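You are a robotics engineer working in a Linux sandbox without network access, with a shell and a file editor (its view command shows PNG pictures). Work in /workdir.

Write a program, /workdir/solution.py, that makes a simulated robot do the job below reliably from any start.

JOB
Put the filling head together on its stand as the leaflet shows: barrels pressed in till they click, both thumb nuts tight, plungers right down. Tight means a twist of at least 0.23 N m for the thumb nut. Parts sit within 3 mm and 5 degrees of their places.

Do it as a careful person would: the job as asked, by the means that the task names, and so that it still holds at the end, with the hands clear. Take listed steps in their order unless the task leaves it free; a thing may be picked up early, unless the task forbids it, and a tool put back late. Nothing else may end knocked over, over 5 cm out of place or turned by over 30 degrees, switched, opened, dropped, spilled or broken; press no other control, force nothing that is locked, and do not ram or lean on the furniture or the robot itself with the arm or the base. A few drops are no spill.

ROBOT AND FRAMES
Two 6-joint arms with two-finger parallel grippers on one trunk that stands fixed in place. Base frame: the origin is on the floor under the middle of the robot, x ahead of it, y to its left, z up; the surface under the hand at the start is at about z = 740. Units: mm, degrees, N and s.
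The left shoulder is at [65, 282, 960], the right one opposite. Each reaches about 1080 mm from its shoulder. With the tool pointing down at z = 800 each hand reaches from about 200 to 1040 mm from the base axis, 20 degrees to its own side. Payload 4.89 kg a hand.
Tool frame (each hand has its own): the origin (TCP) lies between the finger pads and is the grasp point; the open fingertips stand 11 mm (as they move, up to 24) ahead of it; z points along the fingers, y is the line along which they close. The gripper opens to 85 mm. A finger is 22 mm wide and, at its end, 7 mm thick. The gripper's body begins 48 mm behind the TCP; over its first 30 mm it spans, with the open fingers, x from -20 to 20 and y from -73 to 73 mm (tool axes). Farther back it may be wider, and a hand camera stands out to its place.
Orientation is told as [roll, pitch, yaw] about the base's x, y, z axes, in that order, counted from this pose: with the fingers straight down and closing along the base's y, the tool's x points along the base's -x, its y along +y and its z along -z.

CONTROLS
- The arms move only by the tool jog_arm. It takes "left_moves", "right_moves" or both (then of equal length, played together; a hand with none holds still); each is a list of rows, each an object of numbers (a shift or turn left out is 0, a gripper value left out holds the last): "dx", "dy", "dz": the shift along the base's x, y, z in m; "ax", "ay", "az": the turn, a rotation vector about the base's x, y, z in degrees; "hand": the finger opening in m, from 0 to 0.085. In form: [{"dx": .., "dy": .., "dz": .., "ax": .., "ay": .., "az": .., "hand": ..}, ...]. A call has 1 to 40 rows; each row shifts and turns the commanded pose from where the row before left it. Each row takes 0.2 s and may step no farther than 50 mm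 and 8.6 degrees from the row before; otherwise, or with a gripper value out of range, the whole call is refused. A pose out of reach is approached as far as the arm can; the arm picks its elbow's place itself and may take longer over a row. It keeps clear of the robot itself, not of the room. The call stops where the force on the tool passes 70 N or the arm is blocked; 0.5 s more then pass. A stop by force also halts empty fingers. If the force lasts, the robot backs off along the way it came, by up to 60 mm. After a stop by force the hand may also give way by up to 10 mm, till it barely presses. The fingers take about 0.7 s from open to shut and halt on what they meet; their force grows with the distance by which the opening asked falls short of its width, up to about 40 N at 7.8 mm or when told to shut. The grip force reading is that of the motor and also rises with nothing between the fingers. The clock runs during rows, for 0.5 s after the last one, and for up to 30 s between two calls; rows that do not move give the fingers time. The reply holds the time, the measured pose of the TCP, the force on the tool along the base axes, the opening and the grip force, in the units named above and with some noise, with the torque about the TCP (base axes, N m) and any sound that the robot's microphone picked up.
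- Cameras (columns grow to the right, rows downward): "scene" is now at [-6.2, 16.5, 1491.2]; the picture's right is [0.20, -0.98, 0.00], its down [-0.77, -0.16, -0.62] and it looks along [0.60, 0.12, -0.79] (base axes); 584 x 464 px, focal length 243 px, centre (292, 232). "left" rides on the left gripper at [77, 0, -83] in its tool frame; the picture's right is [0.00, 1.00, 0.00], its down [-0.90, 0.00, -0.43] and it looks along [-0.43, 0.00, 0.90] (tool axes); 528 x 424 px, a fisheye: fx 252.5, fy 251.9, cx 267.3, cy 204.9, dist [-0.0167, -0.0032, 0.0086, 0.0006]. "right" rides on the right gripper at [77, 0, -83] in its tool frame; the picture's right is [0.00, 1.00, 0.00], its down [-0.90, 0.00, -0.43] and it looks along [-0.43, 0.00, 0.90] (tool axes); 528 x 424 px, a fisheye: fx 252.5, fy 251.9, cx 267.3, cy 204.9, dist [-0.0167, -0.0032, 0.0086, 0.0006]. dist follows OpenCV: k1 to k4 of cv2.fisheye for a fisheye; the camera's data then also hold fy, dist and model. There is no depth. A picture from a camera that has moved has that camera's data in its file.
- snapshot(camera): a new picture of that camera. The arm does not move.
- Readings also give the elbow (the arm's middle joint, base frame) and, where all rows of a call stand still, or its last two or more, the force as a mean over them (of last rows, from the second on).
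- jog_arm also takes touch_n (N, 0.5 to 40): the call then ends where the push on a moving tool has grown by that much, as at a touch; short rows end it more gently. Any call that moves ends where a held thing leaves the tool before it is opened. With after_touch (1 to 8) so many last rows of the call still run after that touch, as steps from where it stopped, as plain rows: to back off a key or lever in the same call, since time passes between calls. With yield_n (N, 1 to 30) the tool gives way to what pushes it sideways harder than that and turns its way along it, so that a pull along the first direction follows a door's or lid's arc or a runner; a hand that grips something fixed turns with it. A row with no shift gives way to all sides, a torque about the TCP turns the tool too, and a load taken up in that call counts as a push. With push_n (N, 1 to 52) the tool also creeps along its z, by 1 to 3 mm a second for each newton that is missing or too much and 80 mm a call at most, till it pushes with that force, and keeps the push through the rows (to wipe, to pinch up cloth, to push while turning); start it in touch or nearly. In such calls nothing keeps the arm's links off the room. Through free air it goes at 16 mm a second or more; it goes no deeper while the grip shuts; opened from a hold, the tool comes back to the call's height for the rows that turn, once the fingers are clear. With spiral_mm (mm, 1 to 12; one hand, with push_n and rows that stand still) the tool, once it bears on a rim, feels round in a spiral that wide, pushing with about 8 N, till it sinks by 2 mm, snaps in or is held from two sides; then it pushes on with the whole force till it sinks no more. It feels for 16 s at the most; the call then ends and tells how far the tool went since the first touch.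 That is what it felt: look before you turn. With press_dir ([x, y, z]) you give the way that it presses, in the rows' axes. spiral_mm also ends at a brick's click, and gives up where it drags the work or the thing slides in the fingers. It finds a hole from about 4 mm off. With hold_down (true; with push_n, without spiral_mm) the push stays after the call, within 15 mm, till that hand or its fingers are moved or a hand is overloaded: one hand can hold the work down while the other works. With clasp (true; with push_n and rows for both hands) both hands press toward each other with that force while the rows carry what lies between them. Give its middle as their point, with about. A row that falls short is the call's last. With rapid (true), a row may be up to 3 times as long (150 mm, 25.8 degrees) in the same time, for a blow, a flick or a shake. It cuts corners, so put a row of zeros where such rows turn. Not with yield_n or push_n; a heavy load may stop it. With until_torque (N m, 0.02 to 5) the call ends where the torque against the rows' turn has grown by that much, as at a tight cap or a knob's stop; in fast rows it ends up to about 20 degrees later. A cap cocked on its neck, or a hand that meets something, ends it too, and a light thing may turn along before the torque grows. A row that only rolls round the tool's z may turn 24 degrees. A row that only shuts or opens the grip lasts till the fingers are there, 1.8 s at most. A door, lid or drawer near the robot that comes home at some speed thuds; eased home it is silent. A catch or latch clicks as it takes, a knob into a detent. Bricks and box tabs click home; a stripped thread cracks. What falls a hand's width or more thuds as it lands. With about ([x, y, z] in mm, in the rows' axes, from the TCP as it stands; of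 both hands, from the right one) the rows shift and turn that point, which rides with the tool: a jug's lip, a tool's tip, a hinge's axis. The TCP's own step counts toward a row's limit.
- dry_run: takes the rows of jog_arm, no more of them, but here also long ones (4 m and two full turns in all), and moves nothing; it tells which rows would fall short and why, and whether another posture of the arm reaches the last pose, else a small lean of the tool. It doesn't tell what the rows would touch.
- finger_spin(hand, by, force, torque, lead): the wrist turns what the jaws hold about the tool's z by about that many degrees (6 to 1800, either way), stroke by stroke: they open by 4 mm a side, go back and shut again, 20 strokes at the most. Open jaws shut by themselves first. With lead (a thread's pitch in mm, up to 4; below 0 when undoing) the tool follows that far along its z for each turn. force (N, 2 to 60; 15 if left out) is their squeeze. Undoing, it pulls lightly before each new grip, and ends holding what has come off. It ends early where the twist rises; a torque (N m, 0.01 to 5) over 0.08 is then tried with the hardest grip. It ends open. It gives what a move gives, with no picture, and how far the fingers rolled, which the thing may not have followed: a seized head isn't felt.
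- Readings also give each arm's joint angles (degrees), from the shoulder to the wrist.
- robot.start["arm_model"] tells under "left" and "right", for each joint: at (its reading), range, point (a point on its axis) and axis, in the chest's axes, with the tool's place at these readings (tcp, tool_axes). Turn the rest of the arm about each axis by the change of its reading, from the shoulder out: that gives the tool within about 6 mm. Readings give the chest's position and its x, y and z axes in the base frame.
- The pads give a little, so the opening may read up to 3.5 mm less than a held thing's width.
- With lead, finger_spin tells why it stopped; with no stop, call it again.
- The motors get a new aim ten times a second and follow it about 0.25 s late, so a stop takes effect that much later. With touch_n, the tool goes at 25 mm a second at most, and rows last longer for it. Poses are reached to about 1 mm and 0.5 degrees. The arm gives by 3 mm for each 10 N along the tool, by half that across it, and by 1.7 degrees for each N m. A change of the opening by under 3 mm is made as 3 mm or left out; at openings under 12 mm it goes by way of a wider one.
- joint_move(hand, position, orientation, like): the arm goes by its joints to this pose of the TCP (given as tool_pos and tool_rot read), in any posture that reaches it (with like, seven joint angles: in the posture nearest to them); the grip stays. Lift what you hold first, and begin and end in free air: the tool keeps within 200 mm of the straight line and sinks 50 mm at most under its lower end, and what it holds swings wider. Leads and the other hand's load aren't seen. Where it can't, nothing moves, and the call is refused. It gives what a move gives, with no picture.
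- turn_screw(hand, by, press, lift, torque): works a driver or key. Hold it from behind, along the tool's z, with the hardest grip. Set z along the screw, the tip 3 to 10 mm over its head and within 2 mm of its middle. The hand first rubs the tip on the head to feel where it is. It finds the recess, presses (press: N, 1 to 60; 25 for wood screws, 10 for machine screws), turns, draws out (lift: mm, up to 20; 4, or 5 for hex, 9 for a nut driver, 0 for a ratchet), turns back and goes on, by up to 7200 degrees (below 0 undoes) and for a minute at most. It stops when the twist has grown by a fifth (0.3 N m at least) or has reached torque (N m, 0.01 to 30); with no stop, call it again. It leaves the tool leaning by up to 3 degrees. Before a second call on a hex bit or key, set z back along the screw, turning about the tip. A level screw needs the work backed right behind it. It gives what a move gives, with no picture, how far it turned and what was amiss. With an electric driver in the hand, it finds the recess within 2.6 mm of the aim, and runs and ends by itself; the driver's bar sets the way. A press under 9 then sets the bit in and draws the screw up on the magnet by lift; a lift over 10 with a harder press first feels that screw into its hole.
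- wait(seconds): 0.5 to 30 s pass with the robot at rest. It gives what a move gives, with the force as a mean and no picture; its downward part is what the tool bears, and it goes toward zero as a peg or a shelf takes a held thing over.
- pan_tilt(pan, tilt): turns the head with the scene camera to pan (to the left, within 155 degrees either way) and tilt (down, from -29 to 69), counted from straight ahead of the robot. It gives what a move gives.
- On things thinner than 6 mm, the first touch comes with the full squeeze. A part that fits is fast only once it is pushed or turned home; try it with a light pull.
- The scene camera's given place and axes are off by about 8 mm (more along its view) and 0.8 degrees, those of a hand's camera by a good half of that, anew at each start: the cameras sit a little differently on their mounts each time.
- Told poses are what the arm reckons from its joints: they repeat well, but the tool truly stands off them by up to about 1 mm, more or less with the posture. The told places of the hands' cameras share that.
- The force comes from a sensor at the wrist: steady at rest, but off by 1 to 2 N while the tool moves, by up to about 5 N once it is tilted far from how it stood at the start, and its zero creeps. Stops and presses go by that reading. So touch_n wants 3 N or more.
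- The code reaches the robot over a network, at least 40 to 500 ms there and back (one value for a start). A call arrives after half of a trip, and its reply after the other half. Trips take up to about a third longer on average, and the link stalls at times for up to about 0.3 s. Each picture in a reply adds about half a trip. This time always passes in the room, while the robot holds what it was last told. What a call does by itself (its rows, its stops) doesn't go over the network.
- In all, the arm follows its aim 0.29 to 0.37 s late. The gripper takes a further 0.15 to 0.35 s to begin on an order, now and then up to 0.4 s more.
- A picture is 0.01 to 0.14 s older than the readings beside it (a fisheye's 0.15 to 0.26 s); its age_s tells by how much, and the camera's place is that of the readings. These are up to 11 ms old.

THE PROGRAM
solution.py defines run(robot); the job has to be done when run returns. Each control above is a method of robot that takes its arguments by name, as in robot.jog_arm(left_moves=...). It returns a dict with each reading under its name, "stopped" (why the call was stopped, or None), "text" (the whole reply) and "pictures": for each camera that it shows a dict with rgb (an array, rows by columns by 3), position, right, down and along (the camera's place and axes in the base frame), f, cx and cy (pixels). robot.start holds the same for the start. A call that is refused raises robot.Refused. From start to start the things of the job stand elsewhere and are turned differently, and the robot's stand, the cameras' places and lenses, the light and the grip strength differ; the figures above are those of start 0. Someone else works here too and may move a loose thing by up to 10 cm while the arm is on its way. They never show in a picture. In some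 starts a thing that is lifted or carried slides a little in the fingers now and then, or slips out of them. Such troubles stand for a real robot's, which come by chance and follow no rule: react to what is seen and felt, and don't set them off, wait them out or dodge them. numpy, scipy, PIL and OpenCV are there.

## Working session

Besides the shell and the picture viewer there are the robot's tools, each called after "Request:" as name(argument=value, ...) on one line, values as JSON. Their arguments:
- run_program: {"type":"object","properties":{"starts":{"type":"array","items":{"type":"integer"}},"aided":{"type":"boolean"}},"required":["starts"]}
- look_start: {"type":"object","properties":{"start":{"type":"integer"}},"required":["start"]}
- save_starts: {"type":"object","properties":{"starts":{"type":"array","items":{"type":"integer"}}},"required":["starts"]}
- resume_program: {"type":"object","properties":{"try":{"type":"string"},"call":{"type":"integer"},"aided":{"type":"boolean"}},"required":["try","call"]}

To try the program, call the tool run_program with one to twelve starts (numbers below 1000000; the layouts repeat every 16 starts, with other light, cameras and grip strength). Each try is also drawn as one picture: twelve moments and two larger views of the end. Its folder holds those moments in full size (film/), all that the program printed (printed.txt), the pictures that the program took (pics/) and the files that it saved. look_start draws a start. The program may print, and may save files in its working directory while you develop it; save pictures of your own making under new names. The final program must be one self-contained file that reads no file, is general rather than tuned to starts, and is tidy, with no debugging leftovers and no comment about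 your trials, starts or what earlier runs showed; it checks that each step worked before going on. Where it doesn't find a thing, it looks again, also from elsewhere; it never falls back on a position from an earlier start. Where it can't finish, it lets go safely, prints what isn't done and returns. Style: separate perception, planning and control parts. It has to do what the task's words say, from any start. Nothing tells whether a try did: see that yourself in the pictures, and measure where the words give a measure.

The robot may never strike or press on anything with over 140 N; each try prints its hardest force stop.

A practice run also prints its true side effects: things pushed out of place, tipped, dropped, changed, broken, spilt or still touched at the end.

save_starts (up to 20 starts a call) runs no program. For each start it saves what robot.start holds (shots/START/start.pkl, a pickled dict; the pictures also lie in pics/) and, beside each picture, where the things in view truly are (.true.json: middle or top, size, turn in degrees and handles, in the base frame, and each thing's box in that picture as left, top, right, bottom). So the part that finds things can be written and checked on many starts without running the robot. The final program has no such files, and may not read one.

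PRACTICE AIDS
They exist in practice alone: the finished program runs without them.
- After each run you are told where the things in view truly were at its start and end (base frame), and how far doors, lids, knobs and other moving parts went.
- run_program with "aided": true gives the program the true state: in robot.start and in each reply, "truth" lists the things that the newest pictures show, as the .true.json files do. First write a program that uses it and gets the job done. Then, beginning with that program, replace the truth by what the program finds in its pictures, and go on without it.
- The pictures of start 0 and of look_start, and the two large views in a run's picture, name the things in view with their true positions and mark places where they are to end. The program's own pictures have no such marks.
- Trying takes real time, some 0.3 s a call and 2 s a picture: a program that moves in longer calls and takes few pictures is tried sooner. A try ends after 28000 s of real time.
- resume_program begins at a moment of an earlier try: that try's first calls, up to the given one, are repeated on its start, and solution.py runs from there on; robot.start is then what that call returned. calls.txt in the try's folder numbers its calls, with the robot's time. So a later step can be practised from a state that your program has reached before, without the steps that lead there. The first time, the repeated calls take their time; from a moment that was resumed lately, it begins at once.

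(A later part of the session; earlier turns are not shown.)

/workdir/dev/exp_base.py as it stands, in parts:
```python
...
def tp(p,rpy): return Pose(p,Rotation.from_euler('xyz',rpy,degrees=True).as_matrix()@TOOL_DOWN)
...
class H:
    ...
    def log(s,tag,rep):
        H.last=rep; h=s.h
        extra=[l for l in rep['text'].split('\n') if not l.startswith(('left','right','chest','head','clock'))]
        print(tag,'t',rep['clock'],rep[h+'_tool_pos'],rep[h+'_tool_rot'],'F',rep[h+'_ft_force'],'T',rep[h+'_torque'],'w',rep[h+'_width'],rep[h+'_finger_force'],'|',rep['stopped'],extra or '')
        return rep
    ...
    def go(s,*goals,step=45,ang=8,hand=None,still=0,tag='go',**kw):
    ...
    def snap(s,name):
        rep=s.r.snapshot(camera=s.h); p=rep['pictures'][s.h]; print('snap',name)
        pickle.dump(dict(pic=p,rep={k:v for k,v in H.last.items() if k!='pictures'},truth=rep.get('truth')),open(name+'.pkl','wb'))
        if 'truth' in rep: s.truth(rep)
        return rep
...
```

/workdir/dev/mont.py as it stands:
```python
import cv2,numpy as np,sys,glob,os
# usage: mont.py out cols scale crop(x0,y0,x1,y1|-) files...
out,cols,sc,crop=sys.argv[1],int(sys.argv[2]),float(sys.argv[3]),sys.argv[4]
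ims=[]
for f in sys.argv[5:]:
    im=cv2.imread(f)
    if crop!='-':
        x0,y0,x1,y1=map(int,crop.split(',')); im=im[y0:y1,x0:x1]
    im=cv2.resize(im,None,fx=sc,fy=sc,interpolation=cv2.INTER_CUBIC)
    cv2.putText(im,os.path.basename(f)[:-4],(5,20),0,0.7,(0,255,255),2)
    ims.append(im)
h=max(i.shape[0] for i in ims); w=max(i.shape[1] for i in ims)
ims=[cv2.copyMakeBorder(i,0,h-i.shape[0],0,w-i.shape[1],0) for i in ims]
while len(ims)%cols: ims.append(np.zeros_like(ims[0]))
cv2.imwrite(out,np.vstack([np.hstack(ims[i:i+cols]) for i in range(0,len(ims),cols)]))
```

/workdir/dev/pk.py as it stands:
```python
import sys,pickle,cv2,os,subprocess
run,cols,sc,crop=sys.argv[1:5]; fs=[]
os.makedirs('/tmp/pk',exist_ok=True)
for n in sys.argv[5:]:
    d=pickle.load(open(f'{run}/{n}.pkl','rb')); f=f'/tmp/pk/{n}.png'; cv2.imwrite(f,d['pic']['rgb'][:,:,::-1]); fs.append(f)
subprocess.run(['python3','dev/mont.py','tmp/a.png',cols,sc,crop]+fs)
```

```bash
cd /workdir; grep -v -e '^snap' -e nozzle -e barrel -e plate -e ' err' runs/007_start0/printed.txt | sed 's/\["stopped.*//; s/; the commanded pose.*//' | cut -c1-260 | sed -n 1,66p;  python3 dev/pk.py runs/007_start0 4 1.2 60,40,470,370 q_pre q_over q_in q_out
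```

```text
spin t 310.2 [624.4, 158.7, 915.7] [1.1, -0.2, 27.6] F [0.0, -0.1, -0.3] T [0.01, 0.01, 0.0] w 42.4 0.1 | the twist at the wrist rose to the torque asked for ['fingers rolled: 26.0', 'strokes: 2', 'stopped: the twist at the wrist rose to the torque asked for']
       thumb nut [624.0, 159.0, 896.0] 72.0 0 [888.0, 905.0]
go t 313.0 [624.2, 158.9, 915.7] [0.0, -0.2, -0.1] F [0.0, 0.0, -0.2] T [-0.02, 0.0, -0.01] w 42.4 0.0 | None 
grip t 314.9 [624.5, 159.1, 915.7] [0.1, -0.2, -0.1] F [-0.4, -0.4, -0.3] T [-0.2, -0.11, -0.03] w 27.3 39.7 | None 
twist t 316.6 [624.5, 159.1, 915.7] [0.1, -0.2, -1.4] F [0.2, -0.5, 0.0] T [0.31, 0.01, 0.1] w 27.3 40.3 | None 
twist t 318.2 [624.5, 159.0, 915.6] [0.2, -0.2, -2.7] F [0.0, 0.7, 0.2] T [0.15, -0.02, 0.27] w 27.3 40.0 | None 
twist t 319.9 [624.5, 159.0, 915.6] [0.2, -0.2, -4.0] F [0.4, -0.7, -0.4] T [0.3, 0.0, 0.15] w 27.3 40.1 | None 
twist t 321.6 [624.5, 159.0, 915.5] [0.2, -0.2, -5.8] F [0.2, 1.1, -0.3] T [-0.19, 0.01, 0.4] w 27.3 39.5 | None 
twist t 323.2 [624.5, 159.0, 915.5] [0.2, -0.2, -7.1] F [0.0, -1.9, -0.5] T [0.02, 0.03, 0.32] w 27.3 40.3 | None 
twist t 324.9 [624.5, 159.0, 915.4] [0.1, -0.2, -8.5] F [-0.6, -1.6, -0.3] T [0.16, -0.04, 0.33] w 27.3 40.0 | None 
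twist t 326.6 [624.5, 159.0, 915.3] [0.2, -0.3, -10.1] F [0.7, 0.4, 0.0] T [-0.26, 0.06, 0.44] w 27.3 39.9 | None 
twist t 329.2 [624.5, 159.0, 915.4] [0.2, -0.3, -11.7] F [0.9, 0.4, -0.2] T [-0.25, 0.02, 0.4] w 27.3 39.9 | None 
twist t 330.8 [624.5, 159.0, 915.5] [0.1, -0.3, -13.1] F [-0.8, -1.3, -0.2] T [0.26, -0.03, 0.3] w 27.3 39.8 | None 
twist t 332.5 [624.6, 159.0, 915.6] [0.2, -0.3, -14.5] F [1.2, 0.4, -0.5] T [-0.15, 0.05, 0.55] w 27.6 40.1 | None 
       thumb nut [624.0, 159.0, 896.0] 65.0 0 [888.0, 905.0]
grip t 335.8 [624.6, 159.0, 915.6] [0.1, -0.3, -15.2] F [0.0, 0.1, -0.2] T [-0.03, 0.01, 0.0] w 42.4 0.2 | None 
go t 337.5 [623.5, 158.8, 975.6] [0.1, -0.3, -15.2] F [-0.2, 0.0, -0.7] T [-0.01, -0.02, -0.02] w 42.4 0.0 | None 
go t 339.9 [500.5, 400.2, 1049.6] [0.0, 0.2, 0.1] F [-0.4, -0.2, -0.2] T [0.03, -0.05, -0.01] w 42.4 0.2 | None 
go t 343.4 [546.3, -166.8, 787.8] [0.0, 0.1, 0.0] F [-0.3, 0.0, 0.4] T [0.0, -0.05, -0.01] w 43.9 0.0 | None 
go t 345.4 [546.3, -166.0, 767.9] [0.0, 0.0, 0.0] F [-1.0, -0.1, 0.5] T [0.0, -0.15, -0.01] w 43.9 0.0 | None 
grip t 348.1 [546.2, -166.0, 767.9] [0.0, 0.0, 0.0] F [-0.8, 0.1, 0.7] T [-0.02, -0.1, -0.01] w 27.3 39.5 | None 
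go t 354.0 [624.0, -29.1, 939.6] [0.1, -0.1, 120.0] F [-0.6, -0.1, -0.5] T [0.01, -0.11, -0.01] w 27.3 39.4 | None 
go t 355.6 [624.0, -29.2, 939.6] [0.1, -0.1, 120.0] F [-0.6, -0.1, -0.6] T [0.0, -0.1, -0.02] w 27.3 39.7 | None 
in t 359.1 [624.4, -29.8, 920.9] [-0.3, 0.1, 120.0] F [-0.5, -0.3, 0.8] T [0.01, -0.16, 0.0] w 27.3 39.9 | stopped in row 13 (right hand): the force on the tool changed by as much as was asked
       thumb nut [624.0, -29.0, 901.0] -14.0 0 [893.0, 910.0]
stroke t 363.5 [624.8, -29.3, 919.8] [-0.4, 0.2, -152.0] F [-0.4, 3.0, 0.4] T [-0.01, -0.17, 0.01] w 27.3 40.0 | None 
       thumb nut [624.0, -29.0, 901.0] 74.0 0 [892.0, 909.0]
back t 369.6 [624.5, -29.9, 919.8] [-0.3, 0.2, 127.9] F [-0.9, 0.0, 0.7] T [0.01, -0.18, -0.03] w 27.6 39.4 | None 
stroke t 373.6 [624.8, -29.0, 918.6] [-0.3, 0.4, -152.1] F [1.8, 3.7, 1.8] T [-0.06, -0.07, 0.02] w 27.6 39.8 | None 
       thumb nut [624.0, -29.0, 900.0] 154.0 0 [891.0, 908.0]
back t 380.4 [624.7, -29.6, 918.0] [-0.2, 0.1, 127.8] F [-0.1, 0.8, 0.5] T [-0.03, -0.14, 0.01] w 28.1 39.8 | None 
stroke t 384.3 [625.0, -29.1, 917.0] [-0.2, 0.3, -152.3] F [1.2, 3.8, -0.2] T [-0.08, -0.17, 0.02] w 28.1 40.1 | None 
       thumb nut [624.0, -29.0, 899.0] -127.0 0 [890.0, 907.0]
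back t 390.8 [624.6, -29.9, 916.8] [-0.4, -0.1, 128.0] F [0.8, 1.2, 0.7] T [-0.05, -0.12, 0.02] w 26.8 40.0 | None 
stroke t 394.8 [624.7, -29.0, 915.9] [-0.4, 0.1, -152.1] F [2.7, 3.5, 1.9] T [-0.03, -0.06, 0.01] w 26.8 39.6 | None 
       thumb nut [624.0, -29.0, 898.0] -47.0 0 [889.0, 906.0]
back t 401.4 [624.5, -29.6, 915.4] [-0.2, 0.1, 127.9] F [0.5, 1.1, 0.7] T [0.01, -0.2, 0.0] w 27.6 39.7 | None 
stroke t 405.3 [624.7, -28.9, 914.4] [-0.2, 0.1, -152.3] F [1.7, 3.6, 2.1] T [-0.02, -0.13, 0.0] w 27.6 39.8 | None 
       thumb nut [624.0, -29.0, 897.0] 32.0 0 [888.0, 905.0]
back t 411.7 [624.6, -29.9, 913.9] [-0.3, 0.1, 127.9] F [0.1, -0.1, 0.4] T [0.03, -0.18, 0.01] w 27.6 39.9 | None 
stroke t 413.6 [624.1, -29.7, 913.4] [-0.2, 0.1, 69.4] F [-0.5, 0.2, 0.2] T [0.04, -0.01, -0.35] w 26.8 39.7 | stopped in row 5 (right hand): the torque grew by the amount asked
       thumb nut [624.0, -29.0, 896.0] -34.0 0 [888.0, 905.0]
tighten t 415.5 [624.1, -29.7, 913.4] [-0.3, 0.1, 70.7] F [1.6, 0.8, 0.2] T [0.14, 0.3, -0.15] w 26.8 39.5 | stopped in row 2 (right hand): the torque grew by the amount asked
still t 417.0 [624.2, -29.7, 913.3] [-0.2, 0.1, 70.9] F [-1.0, 0.6, 0.8] T [-0.07, 0.27, -0.02] w 26.8 39.4 | None 
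tighten t 418.4 [624.2, -29.7, 913.3] [-0.2, 0.1, 70.5] F [-0.2, 0.7, 0.6] T [-0.17, -0.38, -0.09] w 26.8 39.5 | stopped in row 3 (right hand): the torque grew by the amount asked
still t 419.9 [624.2, -29.7, 913.2] [-0.2, 0.1, 70.7] F [-0.7, 0.7, 1.0] T [0.01, 0.27, -0.02] w 26.8 39.7 | None 
tighten t 421.2 [624.2, -29.7, 913.2] [-0.1, 0.1, 70.4] F [-3.2, -0.2, 2.0] T [-0.19, -0.27, -0.1] w 26.8 39.9 | stopped in row 3 (right hand): the torque grew by the amount asked
still t 422.8 [624.2, -29.7, 913.2] [-0.1, 0.1, 70.6] F [-2.1, -0.9, 1.1] T [-0.1, -0.45, -0.02] w 26.8 40.0 | None 
       thumb nut [624.0, -29.0, 896.0] -34.0 0 [888.0, 905.0]
grip t 425.3 [624.2, -29.7, 913.2] [-0.1, 0.1, 70.7] F [-0.9, -0.2, 0.2] T [0.04, -0.13, -0.03] w 42.1 0.1 | None 
go t 427.2 [623.9, -29.7, 993.2] [-0.1, 0.1, 70.7] F [-0.9, 0.1, -0.2] T [-0.01, -0.14, -0.04] w 42.1 0.0 | None 
go t 429.5 [634.0, -106.1, 905.0] [0.0, 0.1, 89.8] F [-0.9, 0.2, 0.8] T [-0.04, -0.14, -0.02] w 38.7 0.0 | None 
       dosing plunger [634.0, -106.0, 803.0] -90.0 0 [746.0, 860.0]
       dosing plunger [634.0, -150.0, 803.0] -90.0 0 [746.0, 860.0]
       thumb nut [624.0, -29.0, 896.0] -34.0 0 [888.0, 905.0]
go t 432.8 [634.4, -106.2, 864.9] [0.0, 0.0, 90.3] F [-0.9, -0.2, 0.7] T [0.03, -0.14, -0.02] w 38.7 0.1 | None 
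grip t 434.6 [634.3, -106.2, 864.9] [0.0, 0.0, 90.3] F [-1.0, 0.0, 1.0] T [0.0, -0.15, -0.02] w 22.1 39.7 | None 
       dosing plunger [634.0, -106.0, 803.0] -90.0 0 [746.0, 860.0]
       dosing plunger [634.0, -150.0, 803.0] -90.0 0 [746.0, 860.0]
       dosing plunger [634.0, -194.0, 803.0] -90.0 0 [746.0, 860.0]
       thumb nut [624.0, -29.0, 896.0] -34.0 0 [888.0, 905.0]
go t 437.6 [634.2, -106.1, 895.1] [-0.1, 0.0, 90.3] F [-0.6, -0.1, -0.6] T [0.01, -0.1, -0.03] w 22.1 39.7 | None 
go t 441.1 [623.4, 107.4, 1023.1] [0.0, 0.0, 89.8] F [-0.7, 0.6, 0.1] T [-0.09, -0.12, -0.02] w 22.1 39.8 | None 
go t 442.6 [624.6, 106.4, 1022.9] [0.0, 0.0, 89.8] F [-0.6, 0.2, 0.0] T [-0.03, -0.1, -0.02] w 22.1 39.4 | None 
       dosing plunger [624.0, 106.0, 961.0] -91.0 0 [904.0, 1018.0]
in t 445.1 [624.6, 106.4, 1015.0] [0.0, 0.0, 89.8] F [-0.5, 0.1, 0.3] T [-0.01, -0.07, -0.02] w 22.1 40.5 | None 
```

View /workdir/tmp/a.png

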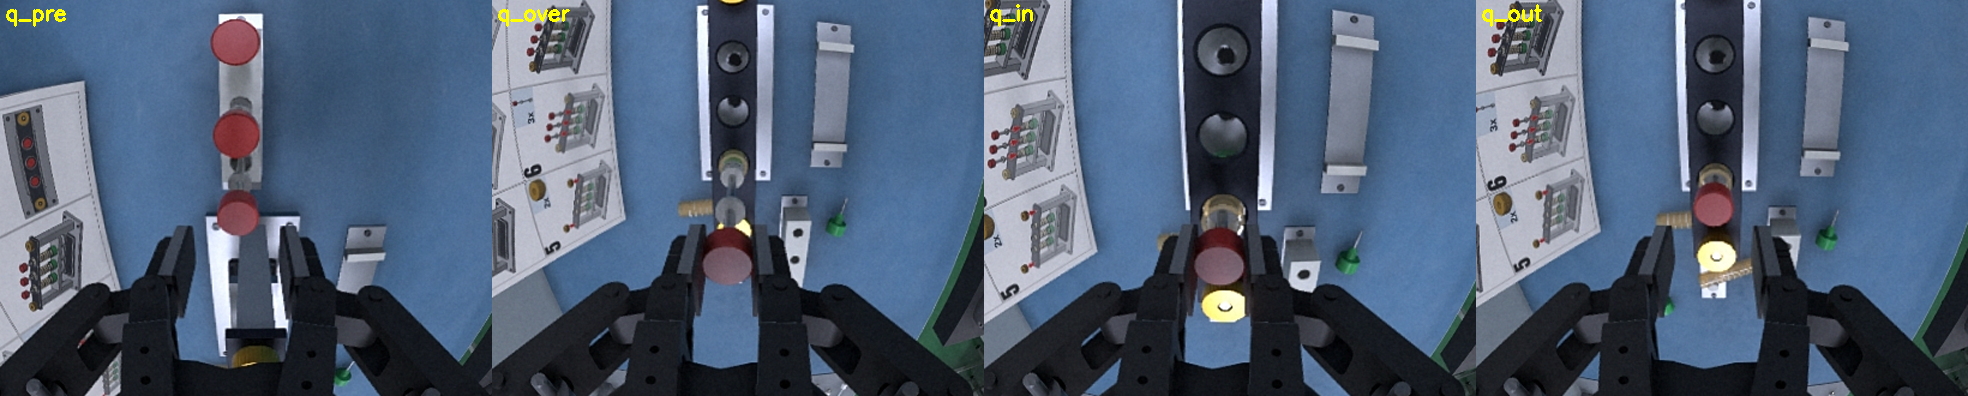

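```bash
cd /workdir; cat src/a_math.py src/k_arm.py dev/exp_base.py > solution.py; cat >> solution.py <<'EOF'
O=np.array([624,65,740.])
def run(robot):
    L=H(robot,'left'); R=H(robot,'right')
    L.go(tp(O+[0,94,148+4+23.9],[0,0,0]),step=3,still=1)
    for tq in (0.15,0.23,0.3,0.4,0.4,0.5,0.6,0.8,1.0,1.5):
        rep=L.log('spin %.2f'%tq,robot.finger_spin(hand='left',by=80,lead=1.25,torque=tq)); L.snap(f't_spin4')
EOF
```

```text
(no output)
```

Request:
resume_program(try="006_start0", call=84, aided=true)

```text
start 0: the program ran to its end; ended at 448 s after 21 calls; force stops 0; side effects: none; picture: runs/008_start0/film.png
truly, at the start (base frame, mm): filling nozzle middle [426.0, 327.0, 754.0], turned 89.0 degrees; dosing plunger middle [634.0, -106.0, 803.0], turned -90.0 degrees; filling nozzle middle [477.0, 228.0, 754.0], turned -102.0 degrees; dosing plunger middle [634.0, -150.0, 803.0], turned -90.0 degrees; filling nozzle middle [715.0, 349.0, 754.0], turned -73.0 degrees; dosing plunger middle [634.0, -194.0, 803.0], turned -90.0 degrees; guide plate middle [504.0, 65.0, 760.0], turned -90.0 degrees; dosing barrel middle [578.0, 367.0, 751.0], turned -150.0 degrees; dosing barrel middle [614.0, 298.0, 755.0], turned 164.0 degrees; dosing barrel middle [662.0, 213.0, 754.0], turned 7.0 degrees; thumb nut middle [418.0, 40.0, 748.0], turned 92.0 degrees; thumb nut middle [546.0, -166.0, 748.0], turned -134.0 degrees; battery cell middle [629.0, -348.0, 778.0], turned -90.0 degrees; battery cell middle [629.0, -392.0, 778.0], turned -90.0 degrees; cell cover middle [539.0, -370.0, 748.0], turned -90.0 degrees; leaflet middle [878.0, 26.0, 873.0], turned -92.0 degrees
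truly, at the end (base frame, mm): filling nozzle middle [624.0, 107.0, 801.0], turned -160.0 degrees; dosing plunger middle [634.0, -106.0, 803.0], turned -90.0 degrees; filling nozzle middle [477.0, 228.0, 754.0], turned -102.0 degrees; dosing plunger middle [634.0, -150.0, 803.0], turned -90.0 degrees; filling nozzle middle [715.0, 349.0, 754.0], turned -73.0 degrees; dosing plunger middle [634.0, -194.0, 803.0], turned -90.0 degrees; guide plate middle [624.0, 65.0, 884.0], turned -90.0 degrees; dosing barrel middle [624.0, 107.0, 858.0], turned -166.0 degrees; dosing barrel middle [614.0, 298.0, 755.0], turned 164.0 degrees; dosing barrel middle [662.0, 213.0, 754.0], turned 7.0 degrees; thumb nut middle [624.0, 159.0, 896.0], turned 60.0 degrees; thumb nut middle [546.0, -166.0, 748.0], turned -134.0 degrees; leaflet middle [878.0, 26.0, 873.0], turned -92.0 degrees; battery cell middle [629.0, -392.0, 778.0], turned -90.0 degrees; battery cell middle [629.0, -348.0, 778.0], turned -90.0 degrees; cell cover middle [539.0, -370.0, 748.0], turned -90.0 degrees
4.0, 107.0, 801.0] -160.0 0 [774.0, 828.0]
       guide plate [624.0, 65.0, 884.0] -90.0 0 [880.0, 888.0]
       dosing barrel [624.0, 107.0, 858.0] -166.0 180 [818.0, 898.0]
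       thumb nut [624.0, 159.0, 896.0] 64.0 0 [888.0, 905.0]
spin 0.50 t 379.9 [624.2, 158.6, 915.7] [0.0, 0.1, -45.3] F [0.0, 0.0, -0.2] T [-0.01, 0.02, 0.0] w 41.6 0.0 | the twist at the wrist rose to the torque asked for ['fingers rolled: 0.0', 'strokes: 2', 'stopped: the twist at the wrist rose to the torque asked for']
snap t_spin4
       filling nozzle [624.0, 107.0, 801.0] -160.0 0 [774.0, 828.0]
       guide plate [624.0, 65.0, 884.0] -90.0 0 [880.0, 888.0]
       dosing barrel [624.0, 107.0, 858.0] -166.0 180 [818.0, 898.0]
       thumb nut [624.0, 159.0, 896.0] 63.0 0 [888.0, 905.0]
spin 0.60 t 390.2 [624.0, 158.9, 915.6] [0.0, 0.2, -125.3] F [0.4, -0.2, 0.0] T [-0.01, 0.07, 0.0] w 41.6 0.1 | None ['fingers rolled: 80.0', 'strokes: 2']
snap t_spin4
       filling nozzle [624.0, 107.0, 801.0] -160.0 0 [774.0, 828.0]
       guide plate [624.0, 65.0, 884.0] -90.0 0 [880.0, 888.0]
       dosing barrel [624.0, 107.0, 858.0] -166.0 180 [818.0, 898.0]
       thumb nut [624.0, 159.0, 896.0] 63.0 0 [888.0, 905.0]
spin 0.80 t 407.0 [624.1, 159.0, 915.4] [0.0, 0.0, -144.2] F [-0.2, -0.2, -0.4] T [0.02, -0.01, -0.01] w 41.6 0.1 | None ['fingers rolled: 80.0', 'strokes: 2']
snap t_spin4
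       filling nozzle [624.0, 107.0, 801.0] -160.0 0 [774.0, 828.0]
       guide plate [624.0, 65.0, 884.0] -90.0 0 [880.0, 888.0]
       dosing barrel [624.0, 107.0, 858.0] -166.0 180 [818.0, 898.0]
       thumb nut [624.0, 159.0, 896.0] 62.0 0 [888.0, 905.0]
spin 1.00 t 424.1 [624.9, 159.0, 915.2] [0.0, 0.0, -164.0] F [0.1, 0.0, -0.5] T [-0.02, 0.03, 0.0] w 42.4 0.1 | None ['fingers rolled: 80.0', 'strokes: 2']
snap t_spin4
       filling nozzle [624.0, 107.0, 801.0] -160.0 0 [774.0, 828.0]
       guide plate [624.0, 65.0, 884.0] -90.0 0 [880.0, 888.0]
       dosing barrel [624.0, 107.0, 858.0] -166.0 180 [818.0, 898.0]
       thumb nut [624.0, 159.0, 896.0] 61.0 0 [888.0, 905.0]
spin 1.50 t 447.4 [624.5, 159.3, 914.9] [0.0, -0.1, -123.2] F [0.1, -0.5, -0.5] T [0.05, 0.03, 0.0] w 40.8 0.0 | None ['fingers rolled: 80.0', 'strokes: 2']
snap t_spin4
       filling nozzle [624.0, 107.0, 801.0] -160.0 0 [774.0, 828.0]
       guide plate [624.0, 65.0, 884.0] -90.0 0 [880.0, 888.0]
       dosing barrel [624.0, 107.0, 858.0] -166.0 180 [818.0, 898.0]
       thumb nut [624.0, 159.0, 896.0] 60.0 0 [888.0, 905.0]
```

```bash
cd /workdir; grep -v -e '^snap' -e nozzle -e barrel -e plate -e ' err' runs/008_start0/printed.txt | sed "s/'stopped:.*//; s/; the commanded pose.*//" | cut -c1-260
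```

```text
go t 296.5 [624.2, 158.9, 915.8] [-0.1, 0.1, -0.2] F [0.2, -0.1, -0.2] T [0.0, 0.04, 0.0] w 42.1 0.0 | None 
spin 0.15 t 309.8 [624.1, 158.9, 915.8] [-0.1, 0.1, -9.8] F [0.3, -0.4, -0.2] T [0.05, 0.05, 0.0] w 41.6 0.2 | the twist at the wrist rose to the torque asked for ['fingers rolled: 8.0', 'strokes: 2', 
       thumb nut [624.0, 159.0, 896.0] 85.0 0 [888.0, 905.0]
spin 0.23 t 323.6 [624.1, 158.9, 915.9] [0.0, 0.1, -15.4] F [-0.2, -0.1, -0.1] T [0.0, -0.02, 0.0] w 42.1 0.0 | the twist at the wrist rose to the torque asked for ['fingers rolled: 0.0', 'strokes: 2', 
       thumb nut [624.0, 159.0, 896.0] 79.0 0 [888.0, 905.0]
spin 0.30 t 338.1 [624.1, 158.8, 915.8] [0.0, 0.1, -33.4] F [0.3, -0.3, 0.0] T [0.04, 0.05, -0.02] w 42.4 0.0 | the twist at the wrist rose to the torque asked for ['fingers rolled: 8.0', 'strokes: 2', 
       thumb nut [624.0, 159.0, 896.0] 71.0 0 [888.0, 905.0]
spin 0.40 t 351.7 [624.1, 158.8, 915.8] [0.0, 0.1, -37.2] F [-0.1, 0.0, 0.1] T [-0.02, 0.01, -0.01] w 41.1 0.1 | the twist at the wrist rose to the torque asked for ['fingers rolled: 0.0', 'strokes: 2', 
       thumb nut [624.0, 159.0, 896.0] 67.0 0 [888.0, 905.0]
spin 0.40 t 365.8 [624.2, 158.7, 915.7] [0.0, 0.1, -41.2] F [0.1, -0.1, -0.3] T [0.0, 0.03, -0.01] w 41.1 0.0 | the twist at the wrist rose to the torque asked for ['fingers rolled: 0.0', 'strokes: 2', 
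       thumb nut [624.0, 159.0, 896.0] 64.0 0 [888.0, 905.0]
spin 0.50 t 379.9 [624.2, 158.6, 915.7] [0.0, 0.1, -45.3] F [0.0, 0.0, -0.2] T [-0.01, 0.02, 0.0] w 41.6 0.0 | the twist at the wrist rose to the torque asked for ['fingers rolled: 0.0', 'strokes: 2', 
       thumb nut [624.0, 159.0, 896.0] 63.0 0 [888.0, 905.0]
spin 0.60 t 390.2 [624.0, 158.9, 915.6] [0.0, 0.2, -125.3] F [0.4, -0.2, 0.0] T [-0.01, 0.07, 0.0] w 41.6 0.1 | None ['fingers rolled: 80.0', 'strokes: 2']
       thumb nut [624.0, 159.0, 896.0] 63.0 0 [888.0, 905.0]
spin 0.80 t 407.0 [624.1, 159.0, 915.4] [0.0, 0.0, -144.2] F [-0.2, -0.2, -0.4] T [0.02, -0.01, -0.01] w 41.6 0.1 | None ['fingers rolled: 80.0', 'strokes: 2']
       thumb nut [624.0, 159.0, 896.0] 62.0 0 [888.0, 905.0]
spin 1.00 t 424.1 [624.9, 159.0, 915.2] [0.0, 0.0, -164.0] F [0.1, 0.0, -0.5] T [-0.02, 0.03, 0.0] w 42.4 0.1 | None ['fingers rolled: 80.0', 'strokes: 2']
       thumb nut [624.0, 159.0, 896.0] 61.0 0 [888.0, 905.0]
spin 1.50 t 447.4 [624.5, 159.3, 914.9] [0.0, -0.1, -123.2] F [0.1, -0.5, -0.5] T [0.05, 0.03, 0.0] w 40.8 0.0 | None ['fingers rolled: 80.0', 'strokes: 2']
       thumb nut [624.0, 159.0, 896.0] 60.0 0 [888.0, 905.0]
```

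```bash
cd /workdir && ls -R src dev tmp | head -80 && cat src/a_math.py src/k_arm.py
```

```text
dev:
base0.py
exp_base.py
fitgeo.py
gr.py
mont.py
ortho.py
pk.py
tri.py

src:
a_math.py
k_arm.py

tmp:
a.png
b.png
c.png
geo_cam.pkl
geo_tool.pkl
l.png
o1.txt
o2.txt
ov13.png
ov15.png
ov18.png
ov22.png
ov24.png
ov27.png
ov30.png
ov33.png
ov36.png
ov38.png
ov4.png
ov42.png
ov45.png
ov48.png
ov50.png
ov57.png
ov59.png
ov6.png
ov62.png
ov65.png
ov68.png
ov71.png
ov9.png
sc0.png
sc1.png
sc2.png
sc3.png
truths.txt
import time

import cv2
import numpy as np
from scipy.optimize import least_squares
from scipy.spatial.transform import Rotation

X, Y, Z = np.eye(3)
TOOL_DOWN = np.diag([-1.0, 1.0, -1.0])


def unit(v):
    v = np.asarray(v, float)
    return v / (np.linalg.norm(v, axis=-1, keepdims=True) + 1e-12)


def turn(rotvec_deg):
    return Rotation.from_rotvec(np.asarray(rotvec_deg, float), degrees=True).as_matrix()


def rotvec(matrix):
    return Rotation.from_matrix(matrix).as_rotvec(degrees=True)


def heading(deg):
    return np.array([np.cos(np.radians(deg)), np.sin(np.radians(deg)), 0.0])


def angle(a, b):
    return float(np.degrees(np.arccos(np.clip(unit(a) @ unit(b), -1, 1))))


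def angle_about(a, b, axis):
    return float(np.degrees(np.arctan2(np.cross(a, b) @ axis, a @ b - (a @ axis) * (b @ axis))))


def wrap(deg):
    return (deg + 180.0) % 360.0 - 180.0


def swing(a, b):
    """The shortest rotation that takes direction a to direction b."""
    return turn(unit(np.cross(a, b)) * angle(a, b))


def axes_from(z, y):
    """Right-handed axes (as columns) with this z and, as nearly as can be, this y."""
    z = unit(z)
    x = unit(np.cross(y, z))
    return np.column_stack([x, np.cross(z, x), z])


def axes_along(z):
    return axes_from(z, X if abs(z[0]) < 0.8 else Y)


class Pose:
    """A rigid placement: position p in mm, and axes as the columns of R."""

    def __init__(self, p=(0, 0, 0), R=None):
        self.p = np.array(p, float)
        self.R = np.eye(3) if R is None else np.array(R, float)

    def __mul__(self, other):
        return Pose(self.p + self.R @ other.p, self.R @ other.R)

    def inverse(self):
        return Pose(-self.R.T @ self.p, self.R.T)

    def to_world(self, points):
        return np.asarray(points, float) @ self.R.T + self.p

    def to_local(self, points):
        return (np.asarray(points, float) - self.p) @ self.R

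    def shifted(self, shift):
        return Pose(self.p + shift, self.R)

    def nudged(self, step):
        """Moved by step[:3] (mm) and turned by step[3:] (degrees), both in its own axes."""
        return self * Pose(step[:3], turn(step[3:6]))

    @property
    def axis(self):
        return self.R[:, 2]


class ArmModel:
    """Closed-form kinematics of one arm, in the posture that it starts in (elbow up)."""

    JOINTS = (0, 1, 3, 4, 5, 6)

    def __init__(self, model, chest):
        point = np.array(model["point"]) + chest
        axis = np.array(model["axis"])
        tool = Pose(np.array(model["tcp"]) + chest, np.array(model["tool_axes"]).T)
        side = unit(axis[1])
        self.base = point[0]
        self.wrist_to_tcp = (tool.p - point[5]) @ tool.axis
        wrist = tool.p - self.wrist_to_tcp * tool.axis
        self.offsets = [(q - self.base) @ side for q in (point[1], point[4], wrist)]
        self.upper, self.fore, self.link = (
            np.linalg.norm(np.cross(b - a, side))
            for a, b in ((point[1], point[3]), (point[3], point[4]), (point[4], wrist)))
        self.limits = np.array(model["range"])[list(self.JOINTS)]
        angles, _, own_axes = self._solve(tool)
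        self.signs = np.sign(np.sum(axis[list(self.JOINTS)] * own_axes, axis=1))
        self.zeros = np.array(model["at"])[list(self.JOINTS)] - self.signs * angles

    def _solve(self, tool):
        wrist = tool.p - self.wrist_to_tcp * tool.axis
        flat = (wrist - self.base)[:2]
        if np.hypot(*flat) < abs(self.offsets[2]) + 60:
            return None
        azimuth = np.degrees(np.arctan2(flat[1], flat[0]) - np.arcsin(self.offsets[2] / np.hypot(*flat)))
        out, side = heading(azimuth), heading(azimuth + 90)
        link = unit(np.cross(tool.axis, side))
        knuckle = wrist - self.link * link
        span = knuckle - self.base - self.offsets[2] * side
        reach = np.linalg.norm(span)
        if not 150 < reach < self.upper + self.fore - 12:
            return None
        lift = np.arccos((self.upper ** 2 + reach ** 2 - self.fore ** 2) / (2 * self.upper * reach))
        upper = turn(-np.degrees(lift) * side) @ span * (self.upper / reach)
        angles = np.array([
            azimuth, angle_about(out, upper, side), angle_about(upper, span - upper, side),
            angle_about(span - upper, link, side), angle_about(side, tool.axis, link),
            angle_about(link, tool.R[:, 0], tool.axis)])
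        shoulder, fore = (self.base + offset * side for offset in self.offsets[:2])
        outward = np.sign(self.offsets[2]) * side
        limbs = [(shoulder, shoulder + upper, 62), (fore + upper, fore + span, 48),
                 (fore + span - 15 * outward, knuckle, 52), (knuckle - 15 * link, wrist, 52),
                 (wrist - 15 * tool.axis, wrist + 60 * tool.axis, 48)]
        return angles, limbs, np.array([Z, side, side, side, link, tool.axis])

    def posture(self, tool):
        """Joint angles and limbs (capsules: end, end, radius), or None where the pose is out of reach."""
        solved = self._solve(tool)
        if solved is None:
            return None
        middle = self.limits.mean(axis=1)
        joints = middle + wrap(self.zeros + self.signs * solved[0] - middle)
        if np.any(joints < self.limits[:, 0] + 4) or np.any(joints > self.limits[:, 1] - 4):
            return None
        if not 25 < abs(joints[4]) < 155:
            return None
        return joints, solved[1]
```

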